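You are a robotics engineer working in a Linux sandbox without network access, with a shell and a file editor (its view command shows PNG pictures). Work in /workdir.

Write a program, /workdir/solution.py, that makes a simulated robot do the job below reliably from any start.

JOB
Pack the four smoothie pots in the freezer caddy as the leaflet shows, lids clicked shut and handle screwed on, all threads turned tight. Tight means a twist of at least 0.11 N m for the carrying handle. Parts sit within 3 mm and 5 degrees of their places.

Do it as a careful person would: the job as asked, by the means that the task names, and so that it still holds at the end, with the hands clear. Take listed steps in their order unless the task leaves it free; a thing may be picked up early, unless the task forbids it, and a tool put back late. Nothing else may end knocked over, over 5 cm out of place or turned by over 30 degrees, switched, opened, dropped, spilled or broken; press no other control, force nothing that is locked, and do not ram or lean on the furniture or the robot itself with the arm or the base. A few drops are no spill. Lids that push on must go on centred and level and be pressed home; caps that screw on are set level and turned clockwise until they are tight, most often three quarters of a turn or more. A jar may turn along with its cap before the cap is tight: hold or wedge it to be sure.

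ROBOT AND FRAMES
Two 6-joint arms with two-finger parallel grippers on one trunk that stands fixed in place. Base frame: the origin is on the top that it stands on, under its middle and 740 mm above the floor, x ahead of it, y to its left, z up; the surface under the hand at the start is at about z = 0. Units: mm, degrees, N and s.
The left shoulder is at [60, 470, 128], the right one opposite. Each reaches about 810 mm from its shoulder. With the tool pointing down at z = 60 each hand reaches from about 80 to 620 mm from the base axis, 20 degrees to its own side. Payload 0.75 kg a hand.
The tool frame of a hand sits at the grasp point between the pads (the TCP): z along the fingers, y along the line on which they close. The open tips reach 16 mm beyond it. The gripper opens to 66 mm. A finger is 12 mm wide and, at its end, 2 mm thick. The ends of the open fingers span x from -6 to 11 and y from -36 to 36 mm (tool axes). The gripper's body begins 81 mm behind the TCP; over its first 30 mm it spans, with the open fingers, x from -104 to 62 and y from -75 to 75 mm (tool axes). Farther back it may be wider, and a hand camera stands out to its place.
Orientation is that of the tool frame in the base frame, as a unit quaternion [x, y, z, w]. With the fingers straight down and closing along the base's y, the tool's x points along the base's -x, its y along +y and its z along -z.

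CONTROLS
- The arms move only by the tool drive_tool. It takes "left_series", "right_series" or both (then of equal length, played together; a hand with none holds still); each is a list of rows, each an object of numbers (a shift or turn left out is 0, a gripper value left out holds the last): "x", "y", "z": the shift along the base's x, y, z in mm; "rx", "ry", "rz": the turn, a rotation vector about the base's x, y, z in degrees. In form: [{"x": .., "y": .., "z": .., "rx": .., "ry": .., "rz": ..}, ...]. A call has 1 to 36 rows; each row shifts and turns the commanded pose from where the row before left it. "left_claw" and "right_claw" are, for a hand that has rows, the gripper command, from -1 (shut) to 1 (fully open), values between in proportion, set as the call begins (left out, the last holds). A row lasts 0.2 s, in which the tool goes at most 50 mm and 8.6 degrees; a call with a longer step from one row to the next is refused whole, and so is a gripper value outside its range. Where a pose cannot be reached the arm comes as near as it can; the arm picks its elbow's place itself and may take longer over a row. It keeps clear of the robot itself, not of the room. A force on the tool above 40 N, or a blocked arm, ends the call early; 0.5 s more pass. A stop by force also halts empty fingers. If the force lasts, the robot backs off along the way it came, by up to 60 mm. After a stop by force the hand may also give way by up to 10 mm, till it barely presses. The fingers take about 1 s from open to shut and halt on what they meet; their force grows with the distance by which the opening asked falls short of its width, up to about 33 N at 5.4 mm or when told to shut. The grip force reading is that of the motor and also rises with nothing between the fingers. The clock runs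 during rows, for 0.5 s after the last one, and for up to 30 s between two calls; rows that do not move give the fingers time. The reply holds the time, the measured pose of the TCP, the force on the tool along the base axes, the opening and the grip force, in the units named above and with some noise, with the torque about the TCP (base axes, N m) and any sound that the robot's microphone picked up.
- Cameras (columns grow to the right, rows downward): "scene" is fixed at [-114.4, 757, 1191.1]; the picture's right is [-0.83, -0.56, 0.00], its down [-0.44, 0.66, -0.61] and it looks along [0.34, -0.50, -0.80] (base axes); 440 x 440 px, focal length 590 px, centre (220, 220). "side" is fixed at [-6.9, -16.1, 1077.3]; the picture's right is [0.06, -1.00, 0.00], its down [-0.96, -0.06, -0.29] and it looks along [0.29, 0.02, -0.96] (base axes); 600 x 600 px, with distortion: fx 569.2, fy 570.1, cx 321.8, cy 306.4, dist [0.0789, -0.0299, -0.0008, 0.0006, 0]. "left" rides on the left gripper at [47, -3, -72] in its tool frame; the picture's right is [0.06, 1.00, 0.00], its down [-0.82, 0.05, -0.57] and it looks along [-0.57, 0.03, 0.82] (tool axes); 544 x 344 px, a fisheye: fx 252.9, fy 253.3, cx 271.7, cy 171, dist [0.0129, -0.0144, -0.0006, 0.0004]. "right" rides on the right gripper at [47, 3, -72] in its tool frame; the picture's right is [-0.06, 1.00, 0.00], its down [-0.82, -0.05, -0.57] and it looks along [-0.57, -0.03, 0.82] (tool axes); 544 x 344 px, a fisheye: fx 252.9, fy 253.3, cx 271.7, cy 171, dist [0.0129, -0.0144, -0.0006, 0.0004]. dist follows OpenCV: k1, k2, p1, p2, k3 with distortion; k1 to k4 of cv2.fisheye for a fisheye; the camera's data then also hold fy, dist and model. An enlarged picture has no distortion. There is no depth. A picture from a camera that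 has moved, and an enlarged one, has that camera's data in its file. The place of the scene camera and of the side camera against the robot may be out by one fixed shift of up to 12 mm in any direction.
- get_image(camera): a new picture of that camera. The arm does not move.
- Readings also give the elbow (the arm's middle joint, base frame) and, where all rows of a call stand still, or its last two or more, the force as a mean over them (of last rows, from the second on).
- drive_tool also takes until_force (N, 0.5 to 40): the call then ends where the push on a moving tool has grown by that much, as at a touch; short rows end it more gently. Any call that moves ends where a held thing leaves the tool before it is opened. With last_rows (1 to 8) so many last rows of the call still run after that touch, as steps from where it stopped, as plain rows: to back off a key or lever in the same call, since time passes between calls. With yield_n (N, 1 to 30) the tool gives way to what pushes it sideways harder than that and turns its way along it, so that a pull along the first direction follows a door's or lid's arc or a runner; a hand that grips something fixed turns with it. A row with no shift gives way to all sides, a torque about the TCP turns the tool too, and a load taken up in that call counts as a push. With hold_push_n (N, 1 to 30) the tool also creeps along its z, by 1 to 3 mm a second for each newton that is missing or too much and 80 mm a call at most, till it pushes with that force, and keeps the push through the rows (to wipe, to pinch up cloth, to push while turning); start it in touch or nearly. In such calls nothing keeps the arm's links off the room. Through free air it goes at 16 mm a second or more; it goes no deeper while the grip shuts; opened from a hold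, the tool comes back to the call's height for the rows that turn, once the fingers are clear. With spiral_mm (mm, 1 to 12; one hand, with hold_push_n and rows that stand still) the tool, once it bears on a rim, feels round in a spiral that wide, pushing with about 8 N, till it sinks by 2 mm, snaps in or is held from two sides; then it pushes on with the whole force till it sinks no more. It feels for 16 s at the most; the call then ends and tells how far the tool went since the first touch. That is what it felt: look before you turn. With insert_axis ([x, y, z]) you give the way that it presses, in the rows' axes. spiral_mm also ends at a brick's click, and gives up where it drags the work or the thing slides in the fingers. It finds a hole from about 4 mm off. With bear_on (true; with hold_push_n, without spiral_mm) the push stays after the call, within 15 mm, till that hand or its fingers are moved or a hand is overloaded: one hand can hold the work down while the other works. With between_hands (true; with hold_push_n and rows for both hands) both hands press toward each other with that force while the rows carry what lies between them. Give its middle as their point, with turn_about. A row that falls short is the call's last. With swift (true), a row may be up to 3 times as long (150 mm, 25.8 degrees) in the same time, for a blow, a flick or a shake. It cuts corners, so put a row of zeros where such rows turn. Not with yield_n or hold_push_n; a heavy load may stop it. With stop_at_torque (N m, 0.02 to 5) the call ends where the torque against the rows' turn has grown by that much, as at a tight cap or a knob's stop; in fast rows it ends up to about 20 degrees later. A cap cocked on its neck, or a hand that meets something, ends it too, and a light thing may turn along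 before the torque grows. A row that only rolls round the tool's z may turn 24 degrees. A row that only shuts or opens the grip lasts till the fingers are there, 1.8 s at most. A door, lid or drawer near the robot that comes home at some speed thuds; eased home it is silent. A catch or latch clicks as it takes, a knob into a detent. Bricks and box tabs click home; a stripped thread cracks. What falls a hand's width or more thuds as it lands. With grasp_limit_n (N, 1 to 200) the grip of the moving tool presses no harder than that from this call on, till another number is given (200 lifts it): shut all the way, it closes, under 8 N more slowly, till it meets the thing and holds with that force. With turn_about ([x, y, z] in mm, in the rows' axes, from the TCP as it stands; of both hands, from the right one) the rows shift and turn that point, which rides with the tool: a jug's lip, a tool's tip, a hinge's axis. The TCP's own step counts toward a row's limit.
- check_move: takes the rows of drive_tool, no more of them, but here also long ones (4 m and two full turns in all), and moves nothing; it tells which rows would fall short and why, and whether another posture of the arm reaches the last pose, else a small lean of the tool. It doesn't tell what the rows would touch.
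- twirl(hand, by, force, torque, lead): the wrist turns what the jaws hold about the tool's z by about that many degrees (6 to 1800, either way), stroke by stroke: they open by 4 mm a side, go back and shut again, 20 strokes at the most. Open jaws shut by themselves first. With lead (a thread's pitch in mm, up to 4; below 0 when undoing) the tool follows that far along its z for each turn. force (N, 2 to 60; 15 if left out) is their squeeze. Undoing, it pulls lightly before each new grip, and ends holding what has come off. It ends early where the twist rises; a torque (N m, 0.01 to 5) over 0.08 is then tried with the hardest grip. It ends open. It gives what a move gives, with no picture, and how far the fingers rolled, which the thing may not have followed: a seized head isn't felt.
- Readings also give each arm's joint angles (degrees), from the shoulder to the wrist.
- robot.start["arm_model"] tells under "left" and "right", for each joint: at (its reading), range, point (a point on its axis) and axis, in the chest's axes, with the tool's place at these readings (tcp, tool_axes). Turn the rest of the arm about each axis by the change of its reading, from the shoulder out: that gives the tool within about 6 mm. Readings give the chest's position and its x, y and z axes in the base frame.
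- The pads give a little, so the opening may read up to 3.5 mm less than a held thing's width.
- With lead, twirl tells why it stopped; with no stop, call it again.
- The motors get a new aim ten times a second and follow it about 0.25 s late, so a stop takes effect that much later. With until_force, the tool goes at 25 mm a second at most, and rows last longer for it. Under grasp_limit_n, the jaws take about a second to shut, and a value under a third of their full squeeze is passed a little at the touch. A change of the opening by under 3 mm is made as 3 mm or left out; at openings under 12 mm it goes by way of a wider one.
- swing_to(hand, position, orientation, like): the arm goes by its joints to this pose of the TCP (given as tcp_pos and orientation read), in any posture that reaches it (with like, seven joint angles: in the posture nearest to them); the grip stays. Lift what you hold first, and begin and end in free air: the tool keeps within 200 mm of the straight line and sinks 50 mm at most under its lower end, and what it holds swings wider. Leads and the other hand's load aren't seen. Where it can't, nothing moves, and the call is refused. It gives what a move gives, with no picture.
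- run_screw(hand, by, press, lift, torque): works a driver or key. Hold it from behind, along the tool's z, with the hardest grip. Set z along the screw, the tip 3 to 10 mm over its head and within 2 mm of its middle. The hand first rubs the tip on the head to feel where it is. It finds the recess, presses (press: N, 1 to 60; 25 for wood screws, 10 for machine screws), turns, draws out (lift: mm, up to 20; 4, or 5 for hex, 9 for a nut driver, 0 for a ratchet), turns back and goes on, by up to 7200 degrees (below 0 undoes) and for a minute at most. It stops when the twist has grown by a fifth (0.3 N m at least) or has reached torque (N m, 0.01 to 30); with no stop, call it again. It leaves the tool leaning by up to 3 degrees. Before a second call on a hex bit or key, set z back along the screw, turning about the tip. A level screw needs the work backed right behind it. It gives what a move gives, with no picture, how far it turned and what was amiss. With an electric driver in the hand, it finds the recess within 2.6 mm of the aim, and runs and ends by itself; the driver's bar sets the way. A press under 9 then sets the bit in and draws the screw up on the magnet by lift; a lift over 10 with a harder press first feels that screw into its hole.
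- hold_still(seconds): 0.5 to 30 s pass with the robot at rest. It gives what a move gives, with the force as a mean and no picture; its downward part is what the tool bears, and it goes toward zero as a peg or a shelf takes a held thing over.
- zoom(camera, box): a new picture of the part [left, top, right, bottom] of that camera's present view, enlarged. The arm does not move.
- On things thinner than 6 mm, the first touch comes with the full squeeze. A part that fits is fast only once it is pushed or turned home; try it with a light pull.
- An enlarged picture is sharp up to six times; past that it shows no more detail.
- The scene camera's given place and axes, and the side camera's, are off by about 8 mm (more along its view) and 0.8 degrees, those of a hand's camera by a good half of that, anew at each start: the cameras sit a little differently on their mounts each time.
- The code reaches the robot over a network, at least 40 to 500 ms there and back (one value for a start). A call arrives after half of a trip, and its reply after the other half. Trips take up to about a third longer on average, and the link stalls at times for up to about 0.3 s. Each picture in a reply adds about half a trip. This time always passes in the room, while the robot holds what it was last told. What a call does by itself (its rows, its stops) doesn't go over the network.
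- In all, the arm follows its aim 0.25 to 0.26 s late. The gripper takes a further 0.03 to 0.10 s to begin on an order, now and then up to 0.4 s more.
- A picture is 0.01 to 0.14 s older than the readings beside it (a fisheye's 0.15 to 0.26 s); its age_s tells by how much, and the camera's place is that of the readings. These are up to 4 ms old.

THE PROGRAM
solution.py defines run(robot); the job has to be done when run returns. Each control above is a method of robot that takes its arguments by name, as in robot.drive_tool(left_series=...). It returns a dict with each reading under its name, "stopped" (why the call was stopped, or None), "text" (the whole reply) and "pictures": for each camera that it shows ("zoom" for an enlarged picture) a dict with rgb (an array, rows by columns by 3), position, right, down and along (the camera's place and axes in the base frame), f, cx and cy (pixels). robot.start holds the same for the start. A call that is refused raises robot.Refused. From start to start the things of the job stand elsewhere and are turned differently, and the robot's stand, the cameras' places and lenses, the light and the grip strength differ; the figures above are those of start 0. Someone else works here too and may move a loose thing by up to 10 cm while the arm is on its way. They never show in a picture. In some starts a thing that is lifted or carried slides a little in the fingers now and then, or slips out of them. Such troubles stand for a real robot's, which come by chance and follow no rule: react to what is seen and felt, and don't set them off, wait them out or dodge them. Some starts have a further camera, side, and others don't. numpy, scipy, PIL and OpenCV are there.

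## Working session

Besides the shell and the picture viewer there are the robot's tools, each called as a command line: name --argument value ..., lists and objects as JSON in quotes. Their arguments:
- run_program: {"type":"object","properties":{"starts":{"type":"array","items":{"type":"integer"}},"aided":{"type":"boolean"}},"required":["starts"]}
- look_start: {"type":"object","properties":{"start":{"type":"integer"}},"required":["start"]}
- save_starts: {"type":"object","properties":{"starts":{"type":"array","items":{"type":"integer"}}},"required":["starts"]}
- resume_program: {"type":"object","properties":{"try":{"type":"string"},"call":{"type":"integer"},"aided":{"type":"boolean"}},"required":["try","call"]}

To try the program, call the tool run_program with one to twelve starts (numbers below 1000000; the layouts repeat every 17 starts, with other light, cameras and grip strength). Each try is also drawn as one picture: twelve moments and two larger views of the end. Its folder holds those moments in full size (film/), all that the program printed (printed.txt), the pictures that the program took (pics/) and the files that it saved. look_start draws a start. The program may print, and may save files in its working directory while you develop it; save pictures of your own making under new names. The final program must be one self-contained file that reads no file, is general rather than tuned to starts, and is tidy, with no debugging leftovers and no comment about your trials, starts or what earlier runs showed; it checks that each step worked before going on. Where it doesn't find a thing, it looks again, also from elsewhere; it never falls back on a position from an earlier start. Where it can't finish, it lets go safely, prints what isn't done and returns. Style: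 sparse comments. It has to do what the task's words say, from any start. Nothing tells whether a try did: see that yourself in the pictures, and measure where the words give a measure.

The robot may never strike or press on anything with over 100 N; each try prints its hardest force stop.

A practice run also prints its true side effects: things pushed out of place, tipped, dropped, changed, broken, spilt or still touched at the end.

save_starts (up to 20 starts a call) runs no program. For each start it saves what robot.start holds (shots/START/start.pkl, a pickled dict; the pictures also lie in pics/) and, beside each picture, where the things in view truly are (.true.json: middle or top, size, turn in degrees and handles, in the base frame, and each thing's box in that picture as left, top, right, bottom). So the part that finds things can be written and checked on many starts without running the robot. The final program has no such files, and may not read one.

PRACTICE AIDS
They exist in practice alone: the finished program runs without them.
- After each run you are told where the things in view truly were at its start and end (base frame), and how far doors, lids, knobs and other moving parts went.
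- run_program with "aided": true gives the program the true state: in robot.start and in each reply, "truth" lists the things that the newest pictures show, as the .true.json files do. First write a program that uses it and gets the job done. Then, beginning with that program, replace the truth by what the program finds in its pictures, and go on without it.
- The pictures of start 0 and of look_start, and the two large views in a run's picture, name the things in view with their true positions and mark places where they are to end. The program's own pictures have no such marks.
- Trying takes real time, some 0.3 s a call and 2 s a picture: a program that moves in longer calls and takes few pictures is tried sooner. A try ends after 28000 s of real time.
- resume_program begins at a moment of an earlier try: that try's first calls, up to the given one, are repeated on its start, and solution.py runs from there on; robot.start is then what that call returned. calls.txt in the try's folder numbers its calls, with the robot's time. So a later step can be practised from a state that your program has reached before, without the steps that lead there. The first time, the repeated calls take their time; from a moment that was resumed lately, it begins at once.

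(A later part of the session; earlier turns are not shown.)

```bash
cd /workdir && cat src/c_caddy.py src/d_spot.py
```

```text
# ---------------------------------------------------------------- the caddy

DECK, STUD, WELL_FLOOR, POT_BED, RIM = 36.0, 48.0, 14.0, 18.0, 76.0
WELLS = {"green": (-44, 44), "orange": (44, 44), "pink": (-44, -44), "purple": (44, -44)}
RING_HUES = {"green": (-105, 35), "orange": (-42, 14), "pink": (2, 22), "purple": (45, 22)}
RING = 33.0


def spot_caddy(view, centre, half):
    """A rough pose of the caddy from its four coloured rings, and the score of the match."""
    step = 2.0
    grid = ground(centre, half, step, DECK)
    uv = view.project(grid)
    rgb, free = sample(view.rgb, uv), sample(view.free, uv)
    tint = chroma(rgb)
    blueness = np.where((free > 0.5) & (rgb[..., 1] > 90), tint[..., 1] - tint[..., 0], -9)
    deck = blueness >= np.sort(blueness.ravel())[-2500]
    tint = tint - np.median(tint[deck], 0)
    hue, strength = np.degrees(np.arctan2(tint[..., 1], tint[..., 0])), np.clip(norm(tint) / 0.25, 0, 1)
    radius = norm(ground((0, 0), 44, step, 0))
    zones = [(radius > 27) & (radius < 34), (radius > 37) & (radius < 44)]
    kernel = (zones[0] / zones[0].sum() - zones[1] / zones[1].sum()).astype(np.float32)
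    rings = {}
    for name, (middle, spread) in RING_HUES.items():
        like = strength * np.exp(-0.5 * (wrap(hue - middle) / spread) ** 2) * free * (rgb.max(-1) > 40)
        rings[name] = cv2.filter2D(like.astype(np.float32), -1, kernel, borderType=cv2.BORDER_CONSTANT)
    wide = {name: np.sqrt(ndimage.maximum_filter(np.maximum(r, 0), 7)) for name, r in rings.items()}
    best = (-1,)
    for yaw in range(0, 360, 4):
        cells = {name: np.round(yawed(yaw)[:2, :2] @ at / step).astype(int) for name, at in WELLS.items()}
        total = cv2.blur(sum(np.roll(wide[name], -cells[name], (0, 1)) for name in WELLS), (3, 3))
        if total.max() > best[0]:
            best = (total.max(), yaw, cells, np.array(np.unravel_index(total.argmax(), total.shape)))
    score, yaw, cells, cell = best
    pose = frame(yawed(yaw), grid[tuple(cell)] * [1, 1, 0])
    seen = []
    for name in WELLS:
        low = np.clip(cell + cells[name] - 5, 0, len(grid) - 11)
        window = rings[name][low[0]:low[0] + 11, low[1]:low[1] + 11]
        seen.append(uv[tuple(low + np.unravel_index(window.argmax(), window.shape))])
    centres = [(*at, DECK) for at in WELLS.values()]

    def misfit(v):
        return np.r_[(view.project(carry(moved(pose, v[:3], v[3:]), centres)) - seen).ravel() / 2, v[2:5] / [15, 4, 4]]

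    v = least_squares(misfit, np.zeros(6), loss="soft_l1").x
    return moved(pose, v[:3], v[3:]), score / 4


def caddy_outline():
    ring = circle(1, 0, 72)
    points = [ring * RING + (*at, DECK) for at in WELLS.values()]
    outs = [-ring] * 4
    for quarter in range(4):
        points.append(block([95], np.linspace(-85, 85, 36), [DECK]) @ yawed(90 * quarter).T)
        outs.append(np.tile(yawed(90 * quarter)[:, 0], (36, 1)))
    return np.concatenate(points), np.concatenate(outs)


def fit_caddy(view, pose, reaches=(14, 8, 4, 3), stiffness=0.01, hidden=()):
    """The caddy's pose as this view shows it, how many points of its outline agree, and how many might."""
    points, outs = caddy_outline()
    image = view.rgb[..., 1:].astype(np.float32).mean(2)
    free, first = view.free.copy(), pose
    for cloud in hidden:
        cv2.fillConvexPoly(free, cv2.convexHull(np.clip(view.project(cloud), -4000, 4000).astype(np.int32)), 0)
    for reach in reaches:
        away = outs @ pose[:3, :3].T
        uv, normals = outward(view, carry(pose, points), np.cross(pose[:3, 2], away), away)
        edge, good = find_edges(image, free, uv, normals, reach, 2.5)
        if good.sum() < 40:
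            return first, 0, 0

        def misfit(v):
            trial = moved(pose, v[:3], v[3:])
            gaps = ((view.project(carry(trial, points[good])) - edge[good]) * normals[good]).sum(1)
            return np.r_[gaps, np.clip(stiffness * difference(trial, first)[2:5] * [1, 4, 4], -50, 50)]

        result = least_squares(misfit, np.zeros(6), loss="cauchy", f_scale=reach / 6)
        pose = moved(pose, result.x[:3], result.x[3:])
    return pose, (abs(result.fun[:-3]) < 0.7).sum(), (sample(free, uv[None]) > 0.99).sum()


def hide_caddy(view, pose):
    """Masks the caddy's own edges in a view: they look like a pot's."""
    curves = [circle(radius, z) + (*at, 0) for at in WELLS.values()
              for radius, z in ((RING, DECK), (27.5, DECK), (27, DECK - 6), (27, WELL_FLOOR))]
    curves.append(np.concatenate([block([95], np.linspace(-95, 95, 12), [DECK]) @ yawed(90 * i).T for i in range(4)]))
    pose = fit_caddy(view, pose, (10, 6, 4, 3), 0.3)[0]
    width = int(3 * scale_at(view, carry(pose, UP * DECK)))
    cv2.polylines(view.free, [view.project(carry(pose, curve)).astype(np.int32) for curve in curves], True, 0, max(width, 2))
    return view


def calibrate(sightings):
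    """Fits each arm's joint offsets to views of the caddy; gives the caddy's pose.

    A sighting is (arm, joints, the caddy's pose in the camera's frame).
    """
    arms = list(dict.fromkeys(arm for arm, _, _ in sightings))
    arm, q, seen = sightings[-1]
    guess = arm.true_pose(q) @ arm.mount @ seen
    spread = np.array([0.6, 0.4, 0.4, 2, 2, 4, 0.7, 0.5, 0.7, 0.4, 0.4, 0.4])

    def misfit(v):
        caddy = frame(yawed(v[2]), (v[0], v[1], 0))
        out = []
        for arm, w in zip(arms, v[3:].reshape(-1, 12)):
            arm.offset, arm.flange = w[:6], frame(turn(w[9:]), w[6:9] + FINGER_LINE)
            out.append(w / spread)
        for arm, q, seen in sightings:
            out.append(difference(arm.true_pose(q) @ arm.mount @ seen, caddy) / [0.5, 0.5, 0.5, 0.15, 0.15, 0.1])
        return np.concatenate(out)

    v = np.r_[guess[:2, 3], bearing(guess[:3, 0]), np.zeros(12 * len(arms))]
    v = least_squares(misfit, v, loss="soft_l1").x
    worst = abs(misfit(v)[12 * len(arms):]).reshape(-1, 6).max(1)
    return frame(yawed(v[2]), (v[0], v[1], 0)), worst


# ---------------------------------------------------------------- finding things

class Kind:
    """A kind of part: its convex pieces as clouds of points, its colour, its grip, and the tilt it rights itself from."""

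    def __init__(self, name, pieces, colour=None, force=3.0, bite=6.0, rights=28, square=False, rough=0.25):
        self.name, self.pieces, self.colour, self.rough = name, pieces, colour, rough
        self.force, self.bite, self.rights, self.square = force, bite, rights, square
        self.cloud = np.concatenate(pieces)
        self.radius, self.half = self.cloud[:, 0].max(), self.cloud[:, 2].max()


def lathe(*rings):
    return np.concatenate([circle(radius, z) for radius, z in rings])


def drum(width, height, low, high):
    r, h = width / 2, height / 2
    return [lathe((r - low, -h), (r, low - h), (r, h - high), (r - high, h))]


def cube(width, rounding):
    corners = block(*[(-1, 1)] * 3) * (width / 2 - rounding)
    return [(corners[:, None] + rounding * unit(block(*[(-1, -0.4, 0, 0.4, 1)] * 3))).reshape(-1, 3)]


# A colour is (hue, its spread, least and most strength), against a white lid.
POT = Kind("pot", [lathe((26.5, -30.2), (26.5, 31))], force=14, bite=20, rights=20)
LID = Kind("lid", drum(59.3, 12.3, 0, 1.35), (0, 1000, 0, 0.06), force=15, bite=6)
BLOCKS = {well: Kind(name + " block", drum(40.8, 22.1, 1.4, 2.6), colour, force=6, bite=8) for well, name, colour in (
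    ("green", "spinach", (-131, 12, 0.3, 2)), ("orange", "carrot", (-51, 10, 0.45, 2)),
    ("pink", "raspberry", (20, 10, 0.3, 2)), ("purple", "blueberry", (56, 12, 0.3, 2)))}
BANANA = Kind("banana", drum(27.9, 24.1, 1.4, 1.8), (-78, 18, 0.12, 0.3))
MANGO = Kind("mango", cube(21.6, 2.3), (-78, 9, 0.35, 2), bite=5, square=True)
STRAWBERRY = Kind("strawberry", [lathe((10.3, -13.5), (13, -9), (14.1, -6), (13.75, -3), (12.9, 0), (11.4, 3), (9.9, 6),
                                       (7.6, 9), (5.85, 11), (3.8, 12.6), (1.3, 13.5))], (-7, 10, 0.45, 2), bite=19, rough=0.4)
KIWI = Kind("kiwi", drum(31.8, 18.4, 0.9, 2.5), (-104, 9, 0.45, 2), bite=6.5)
FRUIT = {"green": BANANA, "orange": MANGO, "pink": STRAWBERRY, "purple": KIWI}
HANDLE = Kind("handle", [lathe((15.1, 50), (17.5, 47.5), (17.5, 30.6), (6.6, 24.4)), lathe((6.6, 24.4), (6.6, -28)),
                         lathe((6.6, -28), (9.6, -34), (9.6, -50))], (118, 18, 0.4, 2), force=20, bite=15, rights=0, rough=0.4)
SHAFT = 13.2
DECK_TINT = np.array([-0.11, 0.06])


def likeness(kind, tone):
    middle, spread, least, most = kind.colour
    hue, strength = np.degrees(np.arctan2(tone[..., 1], tone[..., 0])), norm(tone[..., :2])
    off = np.maximum(least - strength, 0) / (0.25 * least + 1e-3) + np.maximum(strength - most, 0) / 0.05
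    return np.exp(-0.5 * (wrap(hue - middle) / spread) ** 2 - 0.5 * off ** 2)


def around(image, radius, count):
    """Copies of a map, shifted to points on a circle."""
    return np.array([np.roll(image, -np.round(at[:2]).astype(int), (0, 1)) for at in circle(radius, 0, count)])


def blob_score(kind, tone, step):
    """High where a patch of this kind's size and colour stands out from all that is round it."""
    radius = max(0.92 * kind.radius, 12)
    inner = around(tone, 0.62 * radius / step, 8)
    colour = inner.mean(0)
    spread = norm(inner - colour).mean(0)
    gaps = around(tone, (radius + 8) / step, 12) - colour
    contrast = np.sort(norm(gaps), 0)[2]
    score = likeness(kind, colour) * np.maximum(contrast - spread, 0) / (contrast + spread + 0.06)
    return score * (np.median(gaps[..., 2], 0) < -0.01) if kind is LID else score


def strip_score(tone, step):
    """High on a narrow white strip, as a lid on its edge makes."""
    blue = tone[..., 1] + tone[..., 2] / 0.3
    strip = cv2.morphologyEx(blue, cv2.MORPH_TOPHAT, np.ones((int(32 / step),) * 2, np.uint8))
    return cv2.blur(likeness(LID, tone) * np.minimum(strip, 0.5), (int(14 / step),) * 2)


def rim_score(view, grid, step):
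    """High where the faint outline of a standing pot shows."""
    image = np.log(view.rgb[..., 2].astype(np.float32) + 20)
    directions = circle(1, 0, 28)[:, :2]

    def ring(z, radius):
        flat = cv2.GaussianBlur(sample(image, view.project(grid + UP * z)), (0, 0), 0.6)
        slope = np.stack(np.gradient(flat), -1)
        slope /= norm(slope)[..., None] + 0.008 * step
        parts = [np.roll(abs(slope @ d) - abs(slope @ (d[1], -d[0])), -np.round(d * radius / step).astype(int), (0, 1))
                 for d in directions]
        return np.mean(parts, 0)

    return np.max([ring(foot + 62, 26.8) + ring(foot + 62, 23.2) + ring(foot + 1, 26) for foot in (0, 8)], 0)


def peaks(score, grid, step, gap, count):
    found, score = [], cv2.GaussianBlur(score.astype(np.float32), (0, 0), 2 / step)
    for _ in range(count):
        cell = np.unravel_index(score.argmax(), score.shape)
        found.append((grid[cell][:2], float(score[cell])))
        score[norm(grid - grid[cell]) < gap] = -1
    return found


def spot_fallen(kind, views, caddy, known):
    """The places over the caddy where these views show most of this kind's colour, apart from the known parts."""
    span = np.arange(-99, 100, 3)
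    points = carry(caddy, [block(span, span, [z]) for z in range(26, 104, 4)])
    score = 0
    for view in views:
        like = likeness(kind, cv2.GaussianBlur(view.tones, (0, 0), 1.5)) * view.free * (view.rgb.max(2) > 40)
        for cloud in known:
            cv2.fillConvexPoly(like, cv2.convexHull(view.project(cloud).astype(np.int32)), 0)
        like = cv2.GaussianBlur(like.astype(np.float32), (0, 0), 0.5 * kind.radius * scale_at(view, caddy[:3, 3] + 55 * UP))
        score = score + np.sqrt(sample(like, view.project(points))) / len(views)
    found = []
    for _ in range(3):
        cell = np.unravel_index(score.argmax(), score.shape)
        found.append((points[cell], score[cell]))
        score[norm((points - points[cell])[..., :2]) < kind.radius + 8] = 0
    return found


def spot(kinds, views, centre, half, step, keep_out, height=18):
    """For each kind, the places where these views show it, best first, with their scores."""
    grid = ground(centre, half, step, 0)
    totals = {kind: np.zeros((2,) + grid.shape[:2]) for kind in kinds}
    for view in views:
        near = norm(grid[..., :2] - view.pose[:2, 3]) < 1.3 * view.pose[2, 3] + 60
        if not near.any():
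            continue
        part = ndimage.find_objects(near.astype(np.uint8))[0]
        cells = grid[part]
        ray = cells - view.pose[:3, 3]
        steep = (abs(ray[..., 2]) / norm(ray)) ** 4
        inside = np.pad(np.ones(np.maximum(np.array(steep.shape) - 2, 0), np.float32), 1)
        uv, free = view.project(cells + UP * height), view.free
        tone = cv2.GaussianBlur(sample(view.tones, uv), (0, 0), 1.6 / step)
        for kind in kinds:
            clear = sample(free, uv) * inside
            if kind is POT:
                clear = clear * sample(free, view.project(cells + UP * 68))
            clear = cv2.blur(clear, (int((2 * kind.radius + 8) / step),) * 2, borderType=cv2.BORDER_CONSTANT)
            weight = steep * np.clip(5 * clear - 4, 0, 1)
            if kind is POT:
                score = rim_score(view, cells, step)
            else:
                score = strip_score(tone, step) if kind is LID and height > LID.radius else blob_score(kind, tone, step)
            totals[kind][(slice(None),) + part] += [score * weight, weight]
    return {kind: peaks(~keep_out(grid) * total / (weight + 0.1), grid, step, 1.7 * kind.radius, 7)
            for kind, (total, weight) in totals.items()}
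```

```bash
cd /workdir && cat src/e_fit.py src/f_room.py
```

```text
# ---------------------------------------------------------------- measuring things

POT_INSIDE = 24.0
POT_RIMS = ((POT.radius, POT.half), (POT_INSIDE, POT.half), (POT_INSIDE, 2.5 - POT.half))
HANDLE_RIMS = ((17.5, 47.5), (9.6, -34))


def outside(uv, hulls):
    shown = np.ones(len(uv), bool)
    for hull in hulls:
        shown &= [cv2.pointPolygonTest(hull.astype(np.float32), tuple(map(float, p)), True) < -2 for p in uv]
    return shown


def outline(kind, pose, view):
    """Points of the part, in its own frame, that show as edges; their pixels and normals."""
    camera = inverse(view.pose) @ pose
    hulls, found = [], []
    for piece in kind.pieces:
        uv = view.pixels(carry(camera, piece))
        order = cv2.convexHull(uv.astype(np.float32), returnPoints=False)[:, 0]
        hulls.append((piece[order], uv[order]))
    for points, uv in hulls:
        sides = np.roll(uv, -1, 0) - uv
        ends = np.r_[0, np.cumsum(norm(sides) + 1e-9)]
        marks = (np.arange(64) + 0.5) / 64 * ends[-1]
        i = np.searchsorted(ends, marks) - 1
        share = ((marks - ends[i]) / np.diff(ends)[i])[:, None]
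        points = points[i] * (1 - share) + np.roll(points, -1, 0)[i] * share
        at = view.pixels(carry(camera, points))
        normals = unit(np.c_[sides[i, 1], -sides[i, 0]])
        normals *= np.sign(((at - uv.mean(0)) * normals).sum(1))[:, None]
        shown = outside(at, [other for _, other in hulls if other is not uv])
        found.append((points[shown], at[shown], normals[shown]))
    # A pot's rims show through it; from above, the glossy handle's stand out more than its outline.
    from_above = angle_between(view.pose[:3, 3] - pose[:3, 3], pose[:3, 2]) < 30
    for radius, z in POT_RIMS if kind is POT else HANDLE_RIMS if kind is HANDLE and from_above else ():
        points, away = circle(radius, z, 32), circle(1, 0, 32) @ pose[:3, :3].T
        at, normals = outward(view, carry(pose, points), np.cross(pose[:3, 2], away), away)
        shown = outside(at, [uv for piece, (_, uv) in zip(kind.pieces, hulls) if piece[:, 2].min() > z - 1e-6 and kind is HANDLE])
        found.append((points[shown], at[shown], normals[shown]))
    return [np.concatenate(part) for part in zip(*found)]


def edge_image(kind, view):
    """The picture as this kind's edges show best in it."""
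    weights = {POT: (0.5, 0.5, 2), HANDLE: (0.7, 0.7, 1.5), LID: (1, 1, 1.2), BANANA: (1, 1, 1.2)}.get(kind, (1, 1, 0.5))
    if weights not in view.weighted:
        view.weighted[weights] = cv2.GaussianBlur(view.tones * np.float32(weights), (0, 0), 0.9)
    return view.weighted[weights]


def scale_at(view, point):
    """Pixels to a millimetre."""
    return view.data["f"] / norm(point - view.pose[:3, 3])


def slide(kind, view, pose, reach):
    """Shifts the part across the line of sight, by up to reach mm, to where its outline suits best."""
    _, uv, normals = outline(kind, pose, view)
    scale, sight = scale_at(view, pose[:3, 3]), unit(pose[:3, 3] - view.pose[:3, 3])
    steps, change = slopes(edge_image(kind, view), view.free, uv, normals, 1.6 * reach * scale, max(0.9, 0.2 * scale))
    change = ndimage.gaussian_filter1d(change / (change + (0.008 if kind is POT else 0.02)), 0.8 * scale, axis=1)
    across = swing(view.pose[:3, 2], sight) @ view.pose[:3, :2]
    shifts = ground((0, 0), reach, 0.5, 0)[..., :2].reshape(-1, 2)
    in_picture = view.project(pose[:3, 3] + across.T) - view.project(pose[:3, 3])
    cells = np.clip(((shifts @ in_picture @ normals.T - steps[0]) * 2).round().astype(int), 0, len(steps) - 1)
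    suits = change[np.arange(len(uv)), cells].mean(1) - 0.02 * (norm(shifts) / reach) ** 2
    return moved(pose, across @ shifts[suits.argmax()]), suits.max()


def fit(kind, views, pose, spread=(10, 10, 10, 20, 20, 20), axes=np.eye(3), reaches=(1.6, 1.2, 0.8, 0.5), first=None):
    """The part's pose as the views show it, and the share of its outline that agrees.

    spread tells how far the pose may be from the first, in mm and degrees along and about the axes.
    """
    images, first = [edge_image(kind, view) for view in views], pose if first is None else first
    for reach in reaches:
        matches, count = [], 0
        for view, image in zip(views, images):
            points, uv, normals = outline(kind, pose, view)
            scale = scale_at(view, pose[:3, 3])
            edge, good = find_edges(image, view.free, uv, normals, max(reach * scale, 2), 0.003 if kind is POT else 0.008,
                                    max(0.9, reach * scale / 8))
            count += (sample(view.free, uv[None]) > 0.99).sum()
            matches.append((view, points[good], edge[good], normals[good] / scale))
        if sum(len(m[1]) for m in matches) < 15:
            return first, 0.0

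        def misfit(v):
            trial = moved(pose, v[:3], v[3:])
            return np.concatenate([((view.project(carry(trial, points)) - edge) * normals).sum(1)
                                   for view, points, edge, normals in matches])

        v = np.zeros(6)
        jac = np.array([misfit(0.05 * e) - misfit(v) for e in np.eye(6)]).T / 0.05
        hold = np.kron(np.eye(2), axes.T) / np.array(spread)[:, None]
        start, drift = misfit(v), hold @ difference(pose, first)
        for soft in reach * np.array([1, 0.6, 0.4, 0.3, 0.25, 0.25]):
            weight = 1 / (1 + ((start + jac @ v) / soft) ** 2) / (0.3 + 0.25 * reach) ** 2
            v = -np.linalg.solve(jac.T * weight @ jac + hold.T @ hold, jac.T * weight @ start + hold.T @ drift)
        gaps, pose = misfit(v), moved(pose, v[:3], v[3:])
    return pose, float(np.exp(-0.5 * (gaps / kind.rough) ** 2).sum() / max(count, 30))


def rested(kind, rot, place, floor):
    """The pose of a part that is turned like this and touches a floor at this height."""
    return frame(rot, (*place[:2], floor - (kind.cloud @ rot[2]).min()))


def tilt_of(pose):
    return angle_between(pose[:3, 2], UP)


def flipped(pose):
    return pose @ frame(turn([180, 0, 0]))


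def toppled(kind, pose):
    """Where a part comes to rest that is let go on its edge."""
    if tilt_of(pose) > np.degrees(np.arctan2(kind.radius, kind.half)):
        return pose
    foot = min(carry(pose, kind.cloud), key=lambda point: point[2])
    return frame(swing(pose[:3, 2], UP), foot) @ frame(pos=-foot) @ pose


def seed_misfit(view, pose):
    """The share of a strawberry's near side that is bare on the flank, or seeded on the cut end."""
    flank = np.concatenate([circle(radius, z, 24) for radius, z in ((13.4, -2), (12.4, 1), (10.9, 4), (9.1, 7))])
    cut = np.concatenate([circle(radius, -13.5, 24) for radius in (4, 8)])
    points = carry(pose, np.r_[flank, cut])
    normals = np.r_[unit(flank + 6 * UP), np.tile(-UP, (len(cut), 1))] @ pose[:3, :3].T
    facing = (normals * unit(view.pose[:3, 3] - points)).sum(1)
    scale, uv = scale_at(view, pose[:3, 3]), view.project(points[None])
    yellowness = cv2.GaussianBlur(-view.tones[..., 0] - view.tones[..., 1], (0, 0), 0.15 * scale)
    seeds = cv2.morphologyEx(yellowness, cv2.MORPH_TOPHAT, np.ones((int(2.2 * scale),) * 2, np.uint8)) > 0.45
    apart = sample(cv2.distanceTransform((~seeds).astype(np.uint8), cv2.DIST_L2, 3), uv)[0] / scale
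    wrong = np.r_[apart[:len(flank)] > 3.8, apart[len(flank):] < 2.8]
    weight = np.maximum(facing - 0.15, 0) * sample(view.free, uv)[0]
    return wrong @ weight / (weight.sum() + 1)


def agreement(kind, views, pose):
    """The share of the outline that agrees when each view may be a little off, and the colour inside it."""
    shares = []
    for view in views:
        own, share = fit(kind, [view], pose, (0.15, 0.15, 0.15, 0.3, 0.3, 0.3), reaches=(1, 0.5))
        if kind.colour:
            inner = np.concatenate([piece.mean(0) + 0.75 * (piece - piece.mean(0)) for piece in kind.pieces])
            uv = view.project(carry(own, inner[None]))
            washed_out = (sample(view.rgb, uv).min(-1) > 225) * (kind in (LID, BANANA))
            like = np.maximum(likeness(kind, sample(view.tones, uv)), washed_out)[sample(view.free, uv) > 0.99]
            share *= len(like) and min(1.0, 3 * float(np.percentile(like, 75)))
        shares.append(share * max(1 - 2 * seed_misfit(view, own), 0) if kind is STRAWBERRY else share)
    return float(np.mean(shares))


def top_end(kind, views, pose):
    """1 or -1 for the end that has a slice's seeds or a lid's closed top; 0 if neither end shows."""
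    facing, end, view = max(((end * pose[:3, 2] @ unit(view.pose[:3, 3] - pose[:3, 3] - end * kind.half * pose[:3, 2]), end, view)
                             for view in views for end in (1, -1)), key=lambda item: item[0])
    if facing < (0.4 if kind is LID else 0.25):
        return 0
    radii = np.arange(23, 27.6, 0.5) if kind is LID else np.arange(5.5, 9, 0.25)
    uv = view.project(carry(pose, [circle(radius, end * kind.half, 180) for radius in radii]))
    grey = sample(cv2.blur(view.rgb[..., 1].astype(np.float32), (3, 3) if kind is LID else (1, 1)), uv)
    if kind is LID:
        return end if np.median(np.ptp(grey, axis=0) / (grey.max(0) + 1)) < 0.13 else -end
    specks = grey.min(0) < 0.85 * ndimage.grey_closing(grey.min(0), 15, mode="wrap")
    return end if specks.mean() > 0.1 else -end


def milkiness(view, pose):
    """How much milkier a standing pot's upper end is than the wall beside it: much, if it is upside down."""
    ring = circle(1, 0, 72)
    arc = ring[ring @ unit(carry(inverse(pose), view.pose[:3, 3]) * [1, 1, 0]) > 0.6]
    inner, outer = sample(view.tones, view.project(carry(pose, [arc * radius + UP * POT.half for radius in (21, 29.5)])))
    return np.median((inner - outer) @ [-1, 2, 3.3])


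def handle_guesses(view, place, base):
    grid = ground(place, 120, 2, base + 18)
    blue = likeness(HANDLE, sample(view.tones, view.project(grid))) * sample(view.free, view.project(grid)) > 0.4
    labels, count = ndimage.label(ndimage.binary_closing(blue, iterations=2))
    if not count:
        return []
    points = grid[labels == 1 + np.bincount(labels.ravel())[1:].argmax()]
    way = np.linalg.svd(points - points.mean(0), full_matrices=False)[2][0]
    along = (points - points.mean(0)) @ way
    middle = points.mean(0) + way * (along.min() + along.max()) / 2
    return [rested(HANDLE, yawed(bearing(way) + flip) @ turn([0, tilt, 0]), middle, base + floor)
            for flip in (0, 180) for tilt, floor in ((85, 0), (85, 8), (78, 0), (72, 0), (92, 0))]


def edge_field(view, blur):
    """The direction of faint edges, as a vector with twice their angle."""
    gy, gx = np.gradient(cv2.GaussianBlur(edge_image(POT, view), (0, 0), view.data["f"] / 600), axis=(0, 1))
    power = (gx * gx + gy * gy).sum(2)
    weight = view.free / (power + 0.002 ** 2) / (1 + (cv2.dilate(power, np.ones((7, 7), np.uint8)) / 0.09 ** 2) ** 2)
    return cv2.GaussianBlur(np.stack([(gy * gy - gx * gx).sum(2) * weight, -2 * (gx * gy).sum(2) * weight], -1), (0, 0), blur)


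def pot_score(view, field, places, axes):
    """How well the edges run along the two ends and sides of pots with these middles and axes."""
    curves = [np.r_[ring, ring[:1]] for ring in (circle(25.6, z, 18) for z in (-29, 30.5))]
    curves += [block([x], [0], np.linspace(-30, 30, 8)) for x in (-26, 26)]
    firsts = np.flatnonzero(np.concatenate([np.arange(len(curve))[::-1] for curve in curves]))
    axes, places = axes @ view.pose[:3, :3], carry(inverse(view.pose), places)
    sides = unit(np.cross(axes, places))
    uv = view.pixels(np.float32(places[:, None] + np.concatenate(curves) @ np.stack([sides, np.cross(axes, sides), axes], 1)))
    steps = uv[:, firsts + 1] - uv[:, firsts]
    seen, dx, dy, length = sample(field, uv[:, firsts] + steps / 2), steps[..., 0], steps[..., 1], norm(steps) + 1e-3
    return ((seen[..., 0] * (dx * dx - dy * dy) + seen[..., 1] * 2 * dx * dy) / length).sum(1) / length.sum(1)


def spot_pots(views, centre, half, floors, tilts, keep_out=None):
    """Tries many poses of a pot and refines the best; gives poses and their scores, best first."""
    rng, count = np.random.default_rng(0), int(min(0.4 * half * half * len(floors) * len(tilts), 3e6))
    tilt, way = np.radians(rng.choice(tilts, count)), rng.uniform(0, 2 * np.pi, count)
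    axes = np.c_[np.sin(tilt) * np.cos(way), np.sin(tilt) * np.sin(way), np.cos(tilt)]
    places = np.c_[centre[:2] + rng.uniform(-half, half, (count, 2)),
                   rng.choice(floors, count) + POT.radius * np.sin(tilt) + POT.half * np.cos(tilt)]
    for blur in (2, 1.3, 0.9, 0.6):
        if blur < 2:
            places, axes = (np.r_[v, np.repeat(v, 200, 0) + rng.normal(0, spread * blur, (200 * len(v), 3))]
                            for v, spread in ((places, 1.3), (axes, 0.05)))
        axes, total, weight = unit(axes), np.zeros(len(axes)), np.zeros(len(axes))
        allowed = True if keep_out is None else ~keep_out(places)
        for view in views:
            field = edge_field(view, blur * view.data["f"] / (view.pose[2, 3] - 10))
            steep = unit(view.pose[:3, 3] - places)[:, 2] ** 4
            inside = (abs(view.project(places) / view.rgb.shape[1::-1] - 0.5) < 0.45).all(1)
            near = np.flatnonzero((steep > 0.15) & inside & allowed)
            for part in np.array_split(near, len(near) // 20000 + 1) if len(near) else ():
                total[part] += steep[part] * pot_score(view, field, places[part], axes[part])
                weight[part] += steep[part]
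        score, kept = total / (weight + 0.2), []
        for i in np.argsort(-score)[:20000]:
            if len(kept) < 100 and (norm(places[kept] - places[i]) + 20 * norm(axes[kept] - axes[i]) > 8).all():
                kept.append(i)
        places, axes, score = places[kept], axes[kept], score[kept]
    return [(frame(swing(UP, axis), place), s) for place, axis, s in zip(places, axes, score)]


def pot_guesses(views, place, floors):
    """Poses of a pot: upright on a floor, and any way up."""
    yield [rested(POT, np.eye(3), place, floor) for floor in floors or (DECK, WELL_FLOOR)]
    poses = [pose for pose, _ in spot_pots(views, place, 18, floors or range(14, 44, 2), range(0, 91, 5))[:3]]
    yield poses
    yield [flipped(pose) for pose in poses]


def resting_guesses(kind, view, place, floors):
    """Poses of a part on a floor: upright, tilted and lying."""
    spins = range(0, 90, 15) if kind.square else (0,)
    upright = [rested(kind, yawed(spin), place, floor) for spin in spins for floor in floors]
    if kind is HANDLE:
        return upright, handle_guesses(view, place, floors[0])
    tilted = [rested(kind, turn(yawed(way)[0] * tilt) @ yawed(spin), place, floor) for floor in floors
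              for way in range(0, 360, 45) for tilt in ((10, 22, 36) if kind is LID else (14, 28)) for spin in spins[::2]]
    lying = [rested(kind, yawed(way) @ turn([0, 127 if kind is STRAWBERRY else 90, 0]), place, floor)
             for way in range(0, 360 if kind is STRAWBERRY else 180, 15) for floor in floors if not kind.square]
    return upright, tilted, lying


def free_guesses(kind, place):
    """Poses of a part with its middle at this place, more and more tilted."""
    bands = ((0, 20), (40, 60), (80, 100, 125)[:3 if kind in (STRAWBERRY, HANDLE) else 1])
    return [[frame(turn(yawed(way)[0] * tilt) @ yawed(spin), place) for tilt in tilts for way in range(0, 360, 24 if tilt else 360)
             for spin in range(0, 90, 22 if kind.square else 90)] for tilts in bands[:2 if kind.square else 3]]


def crossed(kind, view, other, pose):
    """The pose, moved along one view's line of sight to where the other view shows the part."""
    ray = unit(pose[:3, 3] - view.pose[:3, 3])
    seen = slide(kind, other, pose, 10)[0][:3, 3]
    both = np.c_[ray, unit(seen - other.pose[:3, 3])]
    return moved(pose, ray * np.clip(np.linalg.lstsq(both, seen - pose[:3, 3], rcond=None)[0][0], -25, 25))


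def locate(kind, views, place, floors):
    """The pose of a loose part near this place, however it lies, and how well that agrees.

    With no floors given, the part may rest on anything.
    """
    if kind is POT:
        groups = pot_guesses(views, place, floors)
    else:
        groups = resting_guesses(kind, views[0], place, floors) if floors else free_guesses(kind, place)
    results = [(0.0, frame(pos=place))]
    for guesses in groups:
        for pose, _ in sorted((slide(kind, views[0], guess, 8) for guess in guesses), key=lambda r: -r[1])[:4]:
            pose = fit(kind, views[:1], pose, (4, 4, 3, 8, 8, 10), reaches=(4, 3, 2) if kind is HANDLE else (1.6, 1.2))[0]
            for pose in [pose] + [crossed(kind, views[0], other, pose) for other in views[1:2]]:
                if len(views) > 1:
                    pose = fit(kind, views, pose, reaches=(2.5, 1.6))[0]
                pose = fit(kind, views, pose)[0]
                afloat = abs(carry(pose, kind.cloud)[:, 2].min() - floors).min() if floors else 0
                results.append((agreement(kind, views, pose) - min(0.04 * max(afloat - 4, 0), 0.2), pose))
                if results[-1][0] > 0.8:
                    break
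        if max(r[0] for r in results) > 0.8 and kind is not STRAWBERRY:
            break
    share, pose = max(results, key=lambda r: r[0])
    return pose, share


# ---------------------------------------------------------------- room to move

LEAFLET_HALF, LEAFLET_TOP, LEAFLET_SLOPE = 208.0, 275.0, 0.44
BOARD = 8.0
MIDDLE, SPAN, CELL = np.array([280.0, 0.0]), 630.0, 2.5
STAND = [(0, 0, 50, 130), (-30, 0, 45, 900)] + [(60, y, *size) for y in (-470, 470) for size in ((112, 6), (73, 175))]


def spot_leaflet(views):
    """The middle of the leaflet's lower edge, from where pale paper meets the wooden top."""
    rim = np.r_[block([0], np.linspace(-200, 200, 30), [0]),
                [(LEAFLET_SLOPE * z, y, z) for y in (-LEAFLET_HALF, LEAFLET_HALF) for z in range(10, 110, 12)]]
    inward = np.r_[np.tile([3, 0, 7], (30, 1)), np.tile([0, 7, 0], (9, 1)), np.tile([0, -7, 0], (9, 1))]
    places = block(np.arange(380, 600, 4), np.arange(-130, 131, 6), [0])
    total, weight = 0, 0
    for view in views:
        tone, free = view.tones, view.free
        pale = np.clip(1.5 - (tone[..., 0] - tone[..., 1]) / 0.15, 0, 1) * (view.rgb.max(2) > 90)
        inner, outer = (view.project(places[:, None] + rim + way * inward) for way in (1, -1))
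        seen = sample(free, inner) * sample(free, outer) / norm(places[:, None] + rim - view.pose[:3, 3]) ** 2
        total = total + seen * (sample(pale.astype(np.float32), inner) - sample(pale.astype(np.float32), outer))
        weight = weight + seen
    score = (total / (weight + 4e-6)).mean(1)
    return places[score.argmax()], score.max()


def bare_top(views):
    """A map of where the wooden top shows, free of the tray and the board."""
    grid = ground(MIDDLE, SPAN, CELL, 0)
    warmth = np.zeros(grid.shape[:2], np.float32)
    for view in views:
        uv = view.project(grid)
        tone = cv2.blur(sample(view.tones, uv), (2, 2))
        near = (norm(grid[..., :2] - view.pose[:2, 3]) < 1.2 * view.pose[2, 3]) & (sample(view.free, uv) > 0.99)
        warmth = np.maximum(warmth, near * np.minimum(tone[..., 0], -tone[..., 1]))
    return ndimage.binary_opening(warmth > 0.55 * np.median(warmth[warmth > 0.08]), iterations=2)


@lru_cache
def hand_points(width):
    """Points over the fingers, the gripper's body and the wrist, in the tool frame."""
    points = []
    for side in (-1, 1):
        rings = finger_points(width, side).reshape(4, 2, 2, 3)
        rings = np.concatenate([rings, rings.mean(1, keepdims=True)], 1).reshape(4, 6, 3)
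        points += [(a + t * (b - a)) for a, b in zip(rings, rings[1:]) for t in np.arange(6) / 6]
    body = block(np.linspace(-104, 62, 9), np.linspace(-75, 75, 8), [-81, -125])
    return np.concatenate(points + [body, block([-45, 45], [-45, 45], [-180, -235])])


class Thing:
    """A part: where it is, how it sits in a hand, and which well it has gone to."""

    def __init__(self, kind, place):
        self.kind, self.well = kind, None
        self.held = self.gripped = self.grip = self.origin = None
        self.share, self.tried, self.missed, self.unreached = 0.0, [], [], []
        self.assume(place)

    def assume(self, place):
        """Takes the thing to be at about this place; on the top, if no height is given."""
        self.pose = frame(pos=(*place, 20 if self.kind is HANDLE else 6 + self.kind.half)[:3])
        self.measured = False

    @property
    def at(self):
        return self.pose[:3, 3]

    @property
    def cloud(self):
        return carry(self.pose, self.kind.cloud)

    def columns(self):
        """Upright columns (x, y, radius, top) that hold the thing."""
        axis, half, radius = self.pose[:3, 2], self.kind.half, self.kind.radius * (1.3 if self.kind.square else 1)
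        if self.kind is HANDLE and not self.measured:
            return [(*self.at[:2], 30, 110), (*self.at[:2], 100, 45)]
        ends = [self.at + axis * half * t for t in ((1,) if axis[2] > 0.999 else (-1, -0.5, 0, 0.5, 1))]
        return [(*end[:2], radius, end[2] + radius * norm(axis[:2])) for end in ends]


class Room:
    """What stands where."""

    def __init__(self):
        self.caddy, self.things, self.bare = None, [], None
        self.leaflet, self.leaflet_half = np.array([435.0, 0, 0]), LEAFLET_HALF + 70

    def set_caddy(self, pose):
        pose = frame(yawed(bearing(pose[:3, 0])), pose[:3, 3] * [1, 1, 0])
        for thing in self.things:
            if thing.well:
                thing.pose = pose @ inverse(self.caddy) @ thing.pose
        self.caddy = pose

    def on_caddy(self, points, margin=0):
        return abs(carry(inverse(self.caddy), points)[..., :2]).max(-1) < 95 + margin

    def in_well(self, well):
        return [thing for thing in self.things if thing.well == well]

    def gap(self, points, but=()):
        """How far these points stay from all things; below 0 where they are in one."""
        columns = np.array(STAND + [c for thing in self.things if thing not in but for c in thing.columns()])
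        beside = norm(points[:, None, :2] - columns[:, :2]) - columns[:, 2]
        gaps = [np.maximum(beside, points[:, 2:] - columns[:, 3]).min()]
        local = points - self.leaflet
        front = (LEAFLET_SLOPE * local[:, 2] - local[:, 0]) / np.hypot(1, LEAFLET_SLOPE) - 4
        gaps.append(np.max([front, abs(local[:, 1]) - self.leaflet_half - 8, local[:, 2] - LEAFLET_TOP - 15], 0).min())
        if self.caddy is not None:
            local = carry(inverse(self.caddy), points)
            gaps.append(np.maximum(abs(local[:, :2]).max(1) - 95, local[:, 2] - DECK).min())
            gaps.append(np.maximum(norm(local[:, :2]) - 6, local[:, 2] - STUD).min())
        return min(gaps)

    def floor(self, points):
        """The height of the top, or of the tray or board, under these points."""
        cells = np.clip(((points[:, :2] - MIDDLE + SPAN) / CELL).round().astype(int), 0, len(self.bare) - 1)
        return np.where(self.bare[cells[:, 0], cells[:, 1]], 0.0, BOARD)

    def off_limits(self, points):
        """Where no loose part is looked for."""
        x, y = points[..., 0], points[..., 1]
        out = (x < -90) | (x > 700) | (abs(y) > 640) | (np.hypot(x, y) < 55) | (np.hypot(x - 60, abs(y) - 470) < 100)
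        return out | (x > self.leaflet[0] - 8) & (abs(y - self.leaflet[1]) < self.leaflet_half + 5)

    def clearings(self, but):
        """Places on the bare top with room round them for setting a part down."""
        places = block(np.arange(70, 561, 35), np.arange(-490, 491, 35), [0])
        return [place for place in places[~self.off_limits(places)]
                if not self.floor(place + np.r_[circle(40, 0, 16), circle(20, 0, 8)]).any()
                and self.gap(place[None], [but]) > 55]
```

```bash
cd /workdir && cat src/g_setup.py src/h_find.py
```

```text
# ---------------------------------------------------------------- getting ready

class Setup:
    """Moves the arms clear of things and calibrates them on the caddy."""

    def __init__(self, robot):
        self.robot, self.room = robot, Room()
        self.arms = [Arm(robot, side) for side in ("left", "right")]
        self.active = None

    def nearest(self, point):
        return min(self.arms, key=lambda arm: norm(point[:2] - arm.shoulder[:2]))

    def leaned(self, arm, pose, pivot, most=24):
        """The pose, leaned outward about the pivot as far as the arm's reach demands."""
        axis = np.cross(unit((pivot - arm.shoulder) * [1, 1, 0]), UP)
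        for lean in range(0, most + 1, 2):
            trial = frame(turn(axis * lean), pivot) @ frame(pos=-pivot) @ pose
            if arm.solve(trial) is not None:
                return trial
        return None

    def raised(self, arm, pose, height, inward=0):
        """The pose at this height or above, leaned and drawn in or out till it can be reached."""
        out = unit((pose[:3, 3] - arm.shoulder) * [1, 1, 0])
        pivot = [0, 0, TIP] if arm.load is None else carry(arm.load.held, [0, 0, -arm.load.kind.half])
        for shift in (0, -15, 15, -30, 30, -50, 50, -80, 80):
            trial = moved(pose, UP * max(height - pose[2, 3], 0) + (shift - inward) * out)
            trial = self.leaned(arm, trial, carry(trial, pivot), 14)
            if trial is not None:
                return trial
        raise Trouble("a pose is out of the %s arm's reach" % arm.side)

    def rise(self, arm, by, speed=15.0, claw=None):
        arm.go(self.raised(arm, arm.pose, arm.pose[2, 3] + by), speed, claw)

    def way(self, arm, goal, claw):
        """Poses that lead up as far as is needed, across, and down to the goal; None if there is no free way."""
        load, now = arm.load, arm.pose
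        cloud = hand_points(round(max(arm.width, claw or 0)))
        if load is not None:
            cloud = np.r_[cloud, carry(load.held, load.kind.cloud[::4])]
        lowest = 30 if load is not None or norm((goal - now)[:2, 3]) < 70 else 85
        for margin, inward, height in product((11, 3), (0, 50, 120), np.arange(min(now[2, 3], goal[2, 3]), 340, 15)):
            try:
                stops = [self.raised(arm, pose, height) if pose[2, 3] < height - 8 else pose for pose in (now, goal)]
                stops[1:1] = [self.raised(arm, pose, height, inward) for pose in stops if inward]
            except Trouble:
                continue
            joints = [arm.q if pose is now else arm.solve(pose) for pose in stops]
            clouds = (carry(arm.true_pose(q), cloud) for leg in zip(joints, joints[1:]) for q in arm.route(*leg, 20))
            if all(self.room.gap(points, [load]) > margin and points[:, 2].min() > lowest for points in clouds):
                return [pose for pose in stops if pose is not now and pose is not goal]
        return None

    def travel(self, arm, goal, claw=None):
        if self.active not in (None, arm):
            self.park(self.active)
        self.active = arm
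        stops = None if arm.solve(goal) is None else self.way(arm, goal, claw)
        if stops is None:
            raise Trouble("there is no free way for the %s arm" % arm.side)
        for pose in stops + [goal]:
            rise = pose[2, 3] - arm.pose[2, 3]
            across = norm((pose - arm.pose)[:2, 3]) > 0.5 * abs(rise)
            arm.go(pose, 35 if across else 25 if rise > 0 else 18, claw if across or pose is goal else None, 2 * (pose is goal))

    def park(self, arm):
        self.active = None
        self.travel(arm, arm.posed([250, arm.sign * 370, 230]))
        self.active = None

    def face(self, arm, point, distance, slant=0.0, yaw=0.0, most=48):
        """Brings the camera to where the point shows well, as near to this yaw and, within most, this slant as may be."""
        tries = [(abs(more) + 0.3 * abs(aside) + 0.2 * back, slant + more, yaw + aside, distance + back)
                 for more in range(-32, 49, 8) if abs(more) <= most
                 for aside in (0, -30, 30, -60, 60, -110, 110, -150, 150) for back in (0, 40, 80)]
        # A nearly straight arm reads its own friction as a great force.
        for least_bend, (_, slant, yaw, distance) in product((45, 0), sorted(tries)):
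            pose = arm.posed(point, yaw, slant - 18)
            ray = pose[:3, :3] @ turn([0, -18, 0]) @ UP
            pose[:3, 3] = point - ray * distance - pose[:3, :3] @ arm.mount[:3, 3]
            points, q = carry(pose, hand_points(OPEN)), arm.solve(pose)
            if q is not None and q[2] > least_bend and points[:, 2].min() > 45 and self.room.gap(points) > 18:
                self.travel(arm, pose, OPEN)
                return True
        return False

    def find_caddy(self):
        for arm in self.arms:
            for x, y in ((230, 150), (150, 190), (320, 170)):
                self.travel(arm, arm.posed([x, arm.sign * y, 230], 0, 15), OPEN)
                pose, score = spot_caddy(arm.look(), (300, 0), 280)
                log("caddy spotted", round(score, 2), pose[:3, 3])  #dev
                if score > 0.25:
                    return self.room.set_caddy(pose)
        raise Trouble("the caddy was not found")

    def calibrate(self):
        for arm in self.arms:
            self.park(arm)
        self.find_caddy()
        sightings = []
        for arm in self.arms:
            centre, views, tints = self.room.caddy[:3, 3] + UP * DECK, [], []
            for yaw, slant, distance in ((0, 32, 250), (45, 22, 230), (-45, 22, 230),
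                                         (0, 12, 210), (25, 42, 290), (-25, 42, 290)):
                if self.face(arm, centre, distance, slant, yaw):
                    views.append(arm.look(box=[140, 0, 404, 264]))
            arm.find_fingertips(views)
            for view in map(arm.placed, views):
                pose, count, _ = fit_caddy(view, spot_caddy(view, centre, 170)[0])
                if count > 80:
                    sightings.append((arm, view.q, inverse(view.pose) @ pose))
                    tints.append(chroma(sample(view.rgb, view.project(carry(pose, circle(18, DECK, 16)[None])))[0]))
            if len(tints) < 3:
                raise Trouble("the %s hand's camera does not show the caddy well" % arm.side)
            arm.cast = np.median(np.concatenate(tints), 0) - DECK_TINT
        caddy, worst = calibrate(sightings)
        log("calibrated", worst, caddy[:3, 3])  #dev
        if np.sort(worst)[-2] > 8:
            raise Trouble("the caddy moved while it was measured")
        self.room.set_caddy(caddy)

    def see_caddy(self, view, reaches=(10, 6, 4, 3)):
        """Brings the caddy's pose up to date from a view; gives its pose in that view, or None."""
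        hidden = [thing.cloud for thing in self.room.things if thing.kind is not POT and (thing.well or thing.held is not None)]
        caddy, count, possible = fit_caddy(view, self.room.caddy, reaches, 0.3, hidden)
        log("  caddy", count, possible, difference(caddy, self.room.caddy))  #dev
        if count < max(45, 0.35 * possible):
            return None
        self.room.set_caddy(caddy)
        return caddy

    def caddy_in(self, view):
        caddy = self.see_caddy(view)
        if caddy is None:
            raise Trouble("the caddy is not where it was")
        return caddy

    def check_caddy(self, arm):
        for lost in (False, True):
            if lost:
                self.find_caddy()
            self.face(arm, self.room.caddy[:3, 3] + UP * DECK, 260, 25)
            if self.see_caddy(arm.look(box=[140, 0, 404, 264]), (25, 14, 8, 4, 3)) is not None:
                return
        raise Trouble("the caddy was not found")


def apart(found):
    """The places of the best three poses that are not just the same."""
    places = []
    for pose, score in found:
        if all(norm(pose[:3, 3] - place) > 25 for place, _ in places):
            places.append((pose[:3, 3], score))
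    return places[:3]


class Finder(Setup):
    """Finds the loose parts and measures how they lie."""

    def wide_views(self, arm, points):
        return [arm.look() for point in points if self.face(arm, point, 290)]

    def survey(self):
        stations = ((190, 0), (190, -50), (190, -100), (340, -95), (340, -65),
                    (480, -55), (480, -30), (340, -35), (340, -5), (480, -5))
        return [view for arm in self.arms[::-1] for view in self.wide_views(
            arm, [arm.shoulder * [1, 1, 0] + yawed(arm.sign * way) @ [reach, 0, 0] for reach, way in stations])]

    def taken(self, points, kind, but=None):
        """Where no new part of this kind can be."""
        out = self.room.off_limits(points) | self.room.on_caddy(points, 7)
        for other in self.room.things:
            if other is not but and (other.kind is kind or kind is POT):
                out |= norm(points[..., :2] - other.at[:2]) < (other.kind.radius + 20 if kind is POT else 25)
        return out

    def take_stock(self):
        room, views = self.room, self.survey()
        room.leaflet, room.leaflet_half, room.bare = spot_leaflet(views)[0], LEAFLET_HALF, bare_top(views)
        found = spot([HANDLE, LID, *BLOCKS.values(), *FRUIT.values()], views, MIDDLE, SPAN, 3.0, lambda at: self.taken(at, None))
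        room.things = [Thing(kind, place) for kind, places in found.items() for place, _ in places[:4 if kind is LID else 1]]
        places = spot([POT], views, MIDDLE, SPAN, 2.0, lambda at: self.taken(at, POT))[POT]
        room.things += [Thing(POT, place) for place, _ in places[:4]]
        log("stock", [(t.kind.name, t.at[:2].round()) for t in room.things], [round(s, 2) for _, s in places])  #dev
        spare = [place for place, _ in places[4:]]
        for thing in room.things[:1] + room.things[-4:]:
            while not self.inspect(thing, brief=True):
                if thing.kind is not POT or not spare:
                    self.search(thing)
                    break
                thing.assume(spare.pop(0))

    def look_at(self, arm, thing, margin=16.0):
        bounds = thing.kind.cloud[::4] + margin * unit(thing.kind.cloud[::4])
        if not thing.measured:
            bounds = circle(thing.kind.radius + margin + (85 if thing.kind is HANDLE else 12), 0, 12)
        view = arm.look(carry(thing.pose, bounds))
        return hide_caddy(view, self.room.caddy) if thing.kind is POT and self.room.on_caddy(thing.at, 25) else view

    def inspect(self, thing, brief=False):
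        """Measures a loose part from two sides; tells whether it is there."""
        views, kind, arm = [], thing.kind, self.nearest(thing.at)
        aloft, share = self.room.on_caddy(thing.at), 0
        if aloft and thing.at[2] < WELL_FLOOR + kind.half - 5:
            return False
        steeper = 13 * (aloft and kind is not POT)
        for distance, slant, yaw in ((200, 22 - steeper, -35), (150, 36 - steeper, 35))[:2 - brief]:
            if not self.face(arm, thing.at, distance + 70 * (kind is HANDLE), slant, yaw):
                continue
            views.append(self.look_at(arm, thing, 40 if kind is HANDLE else 18))
            pose, share = locate(kind, views, thing.at, () if aloft else (0, BOARD))
            log("  inspect", kind.name, round(share, 2), pose[:3, 3], "tilt", round(tilt_of(pose), 1), view=(kind, pose, views[-1]))  #dev
            # One view of a clear pot can mislead.
            if kind is POT and len(views) == 1 and not brief and 0.3 < share < 0.75:
                continue
            if share < (0.3 if kind is HANDLE else 0.4 if aloft else 0.5):
                return False
            thing.pose, thing.measured = pose, True
        if not share:
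            return False
        if tilt_of(thing.pose) < (9 if kind in (MANGO, STRAWBERRY) else 4):
            level = frame(swing(thing.pose[:3, 2], UP) @ thing.pose[:3, :3], thing.at)
            if kind is HANDLE and not aloft:
                level[2, 3] = self.room.floor(thing.at[None])[0] + kind.half
            thing.pose = fit(kind, views, level, (5, 5, 0.1 if kind is HANDLE else 5, 0.01, 0.01, 10))[0]
        if self.wrong_way_up(arm, thing, views, share):
            thing.pose = flipped(thing.pose)
            log("  flipped", tilt_of(thing.pose))  #dev
        return True

    def wrong_way_up(self, arm, thing, views, share):
        """Tells the ends of a part apart, which its outline does not; looks from more sides if need be."""
        kind, tilt = thing.kind, tilt_of(thing.pose)
        if kind is POT:
            return tilt < 30 and share < 0.8 and np.mean([milkiness(view, thing.pose) for view in views]) > 0.25
        if kind not in (BANANA, KIWI, LID):
            # A block lies on its edge with the top end a little lower.
            return kind in BLOCKS.values() and 80 < tilt < 90
        for yaw in (0, -80, 80):
            if not top_end(kind, views, thing.pose) and self.face(arm, thing.at, 160, 45, yaw):
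                views.append(self.look_at(arm, thing))
        return top_end(kind, views, thing.pose) < 0

    def on_top(self, thing, last, far):
        """Likely places of a lost part on the top: round where it last was, or anywhere."""
        kind, arm = thing.kind, self.nearest(last)
        out = unit((last - arm.shoulder) * [1, 1, 0])
        views = self.survey() if far else self.wide_views(arm, [last + yawed(way) @ out * 70 for way in (60, 180, 300)])
        centre, half = (MIDDLE, SPAN) if far else (last, 200)
        keep_out = partial(self.taken, kind=kind, but=thing)
        places = spot([kind], views, centre, half, 2.0, keep_out)[kind][:3]
        if kind is POT:
            toppled_pots = spot_pots(views, centre, half, (0, BOARD), [*range(10, 90, 10)] + [90] * 9, keep_out)
            return [found for found in places if found[1] > 0.7] + apart(toppled_pots)
        if kind in (LID, HANDLE):
            places[1:1] = spot([kind], views, centre, half, 2.0, keep_out, 52 if kind is LID else 92)[kind][:3]
        return places

    def on_deck(self, thing):
        """Likely places of a part that has fallen onto the caddy."""
        room = self.room
        centre, arm = room.caddy[:3, 3] + UP * 50, self.nearest(room.caddy[:3, 3])
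        views = [arm.look(box=[140, 0, 404, 264]) for slant, yaw in ((8, 0), (28, 50), (28, -50))
                 if self.face(arm, centre, 240, slant, yaw)]
        known = [other for other in room.things if other.kind is thing.kind and other.well]
        if not views:
            return []
        if thing.kind is POT:
            found = spot_pots([hide_caddy(view, room.caddy) for view in views], centre, 130, range(14, 44, 2), range(0, 91, 5),
                              lambda at: np.any([norm((at - other.at)[:, :2]) < 45 for other in known], 0))
            return [(place, score) for place, score in apart(found) if score > 0.26]
        return [found for found in spot_fallen(thing.kind, views, room.caddy, [other.cloud for other in known]) if found[1] > 0.3]

    def search(self, thing):
        """Looks for a part where it may have fallen or been put, then over the whole top."""
        last = thing.at * [1, 1, 0]
        fellows = [other for other in self.room.things if other.kind is thing.kind and other is not thing]
        looks = [partial(self.on_top, thing, last, False), partial(self.on_top, thing, last, True)]
        looks.insert(0 if self.room.on_caddy(last, 15) else 1, partial(self.on_deck, thing))
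        for look in looks:
            places = look()
            log("search", thing.kind.name, look.func.__name__, [(p.round(), round(s, 2)) for p, s in places])  #dev
            for place, _ in places:
                thing.assume(place)
                if self.inspect(thing) and all(norm(thing.at - other.at) > 1.4 * thing.kind.half for other in fellows):
                    return
        thing.assume(last[:2])
        raise Trouble("the %s was not found" % thing.kind.name)
```

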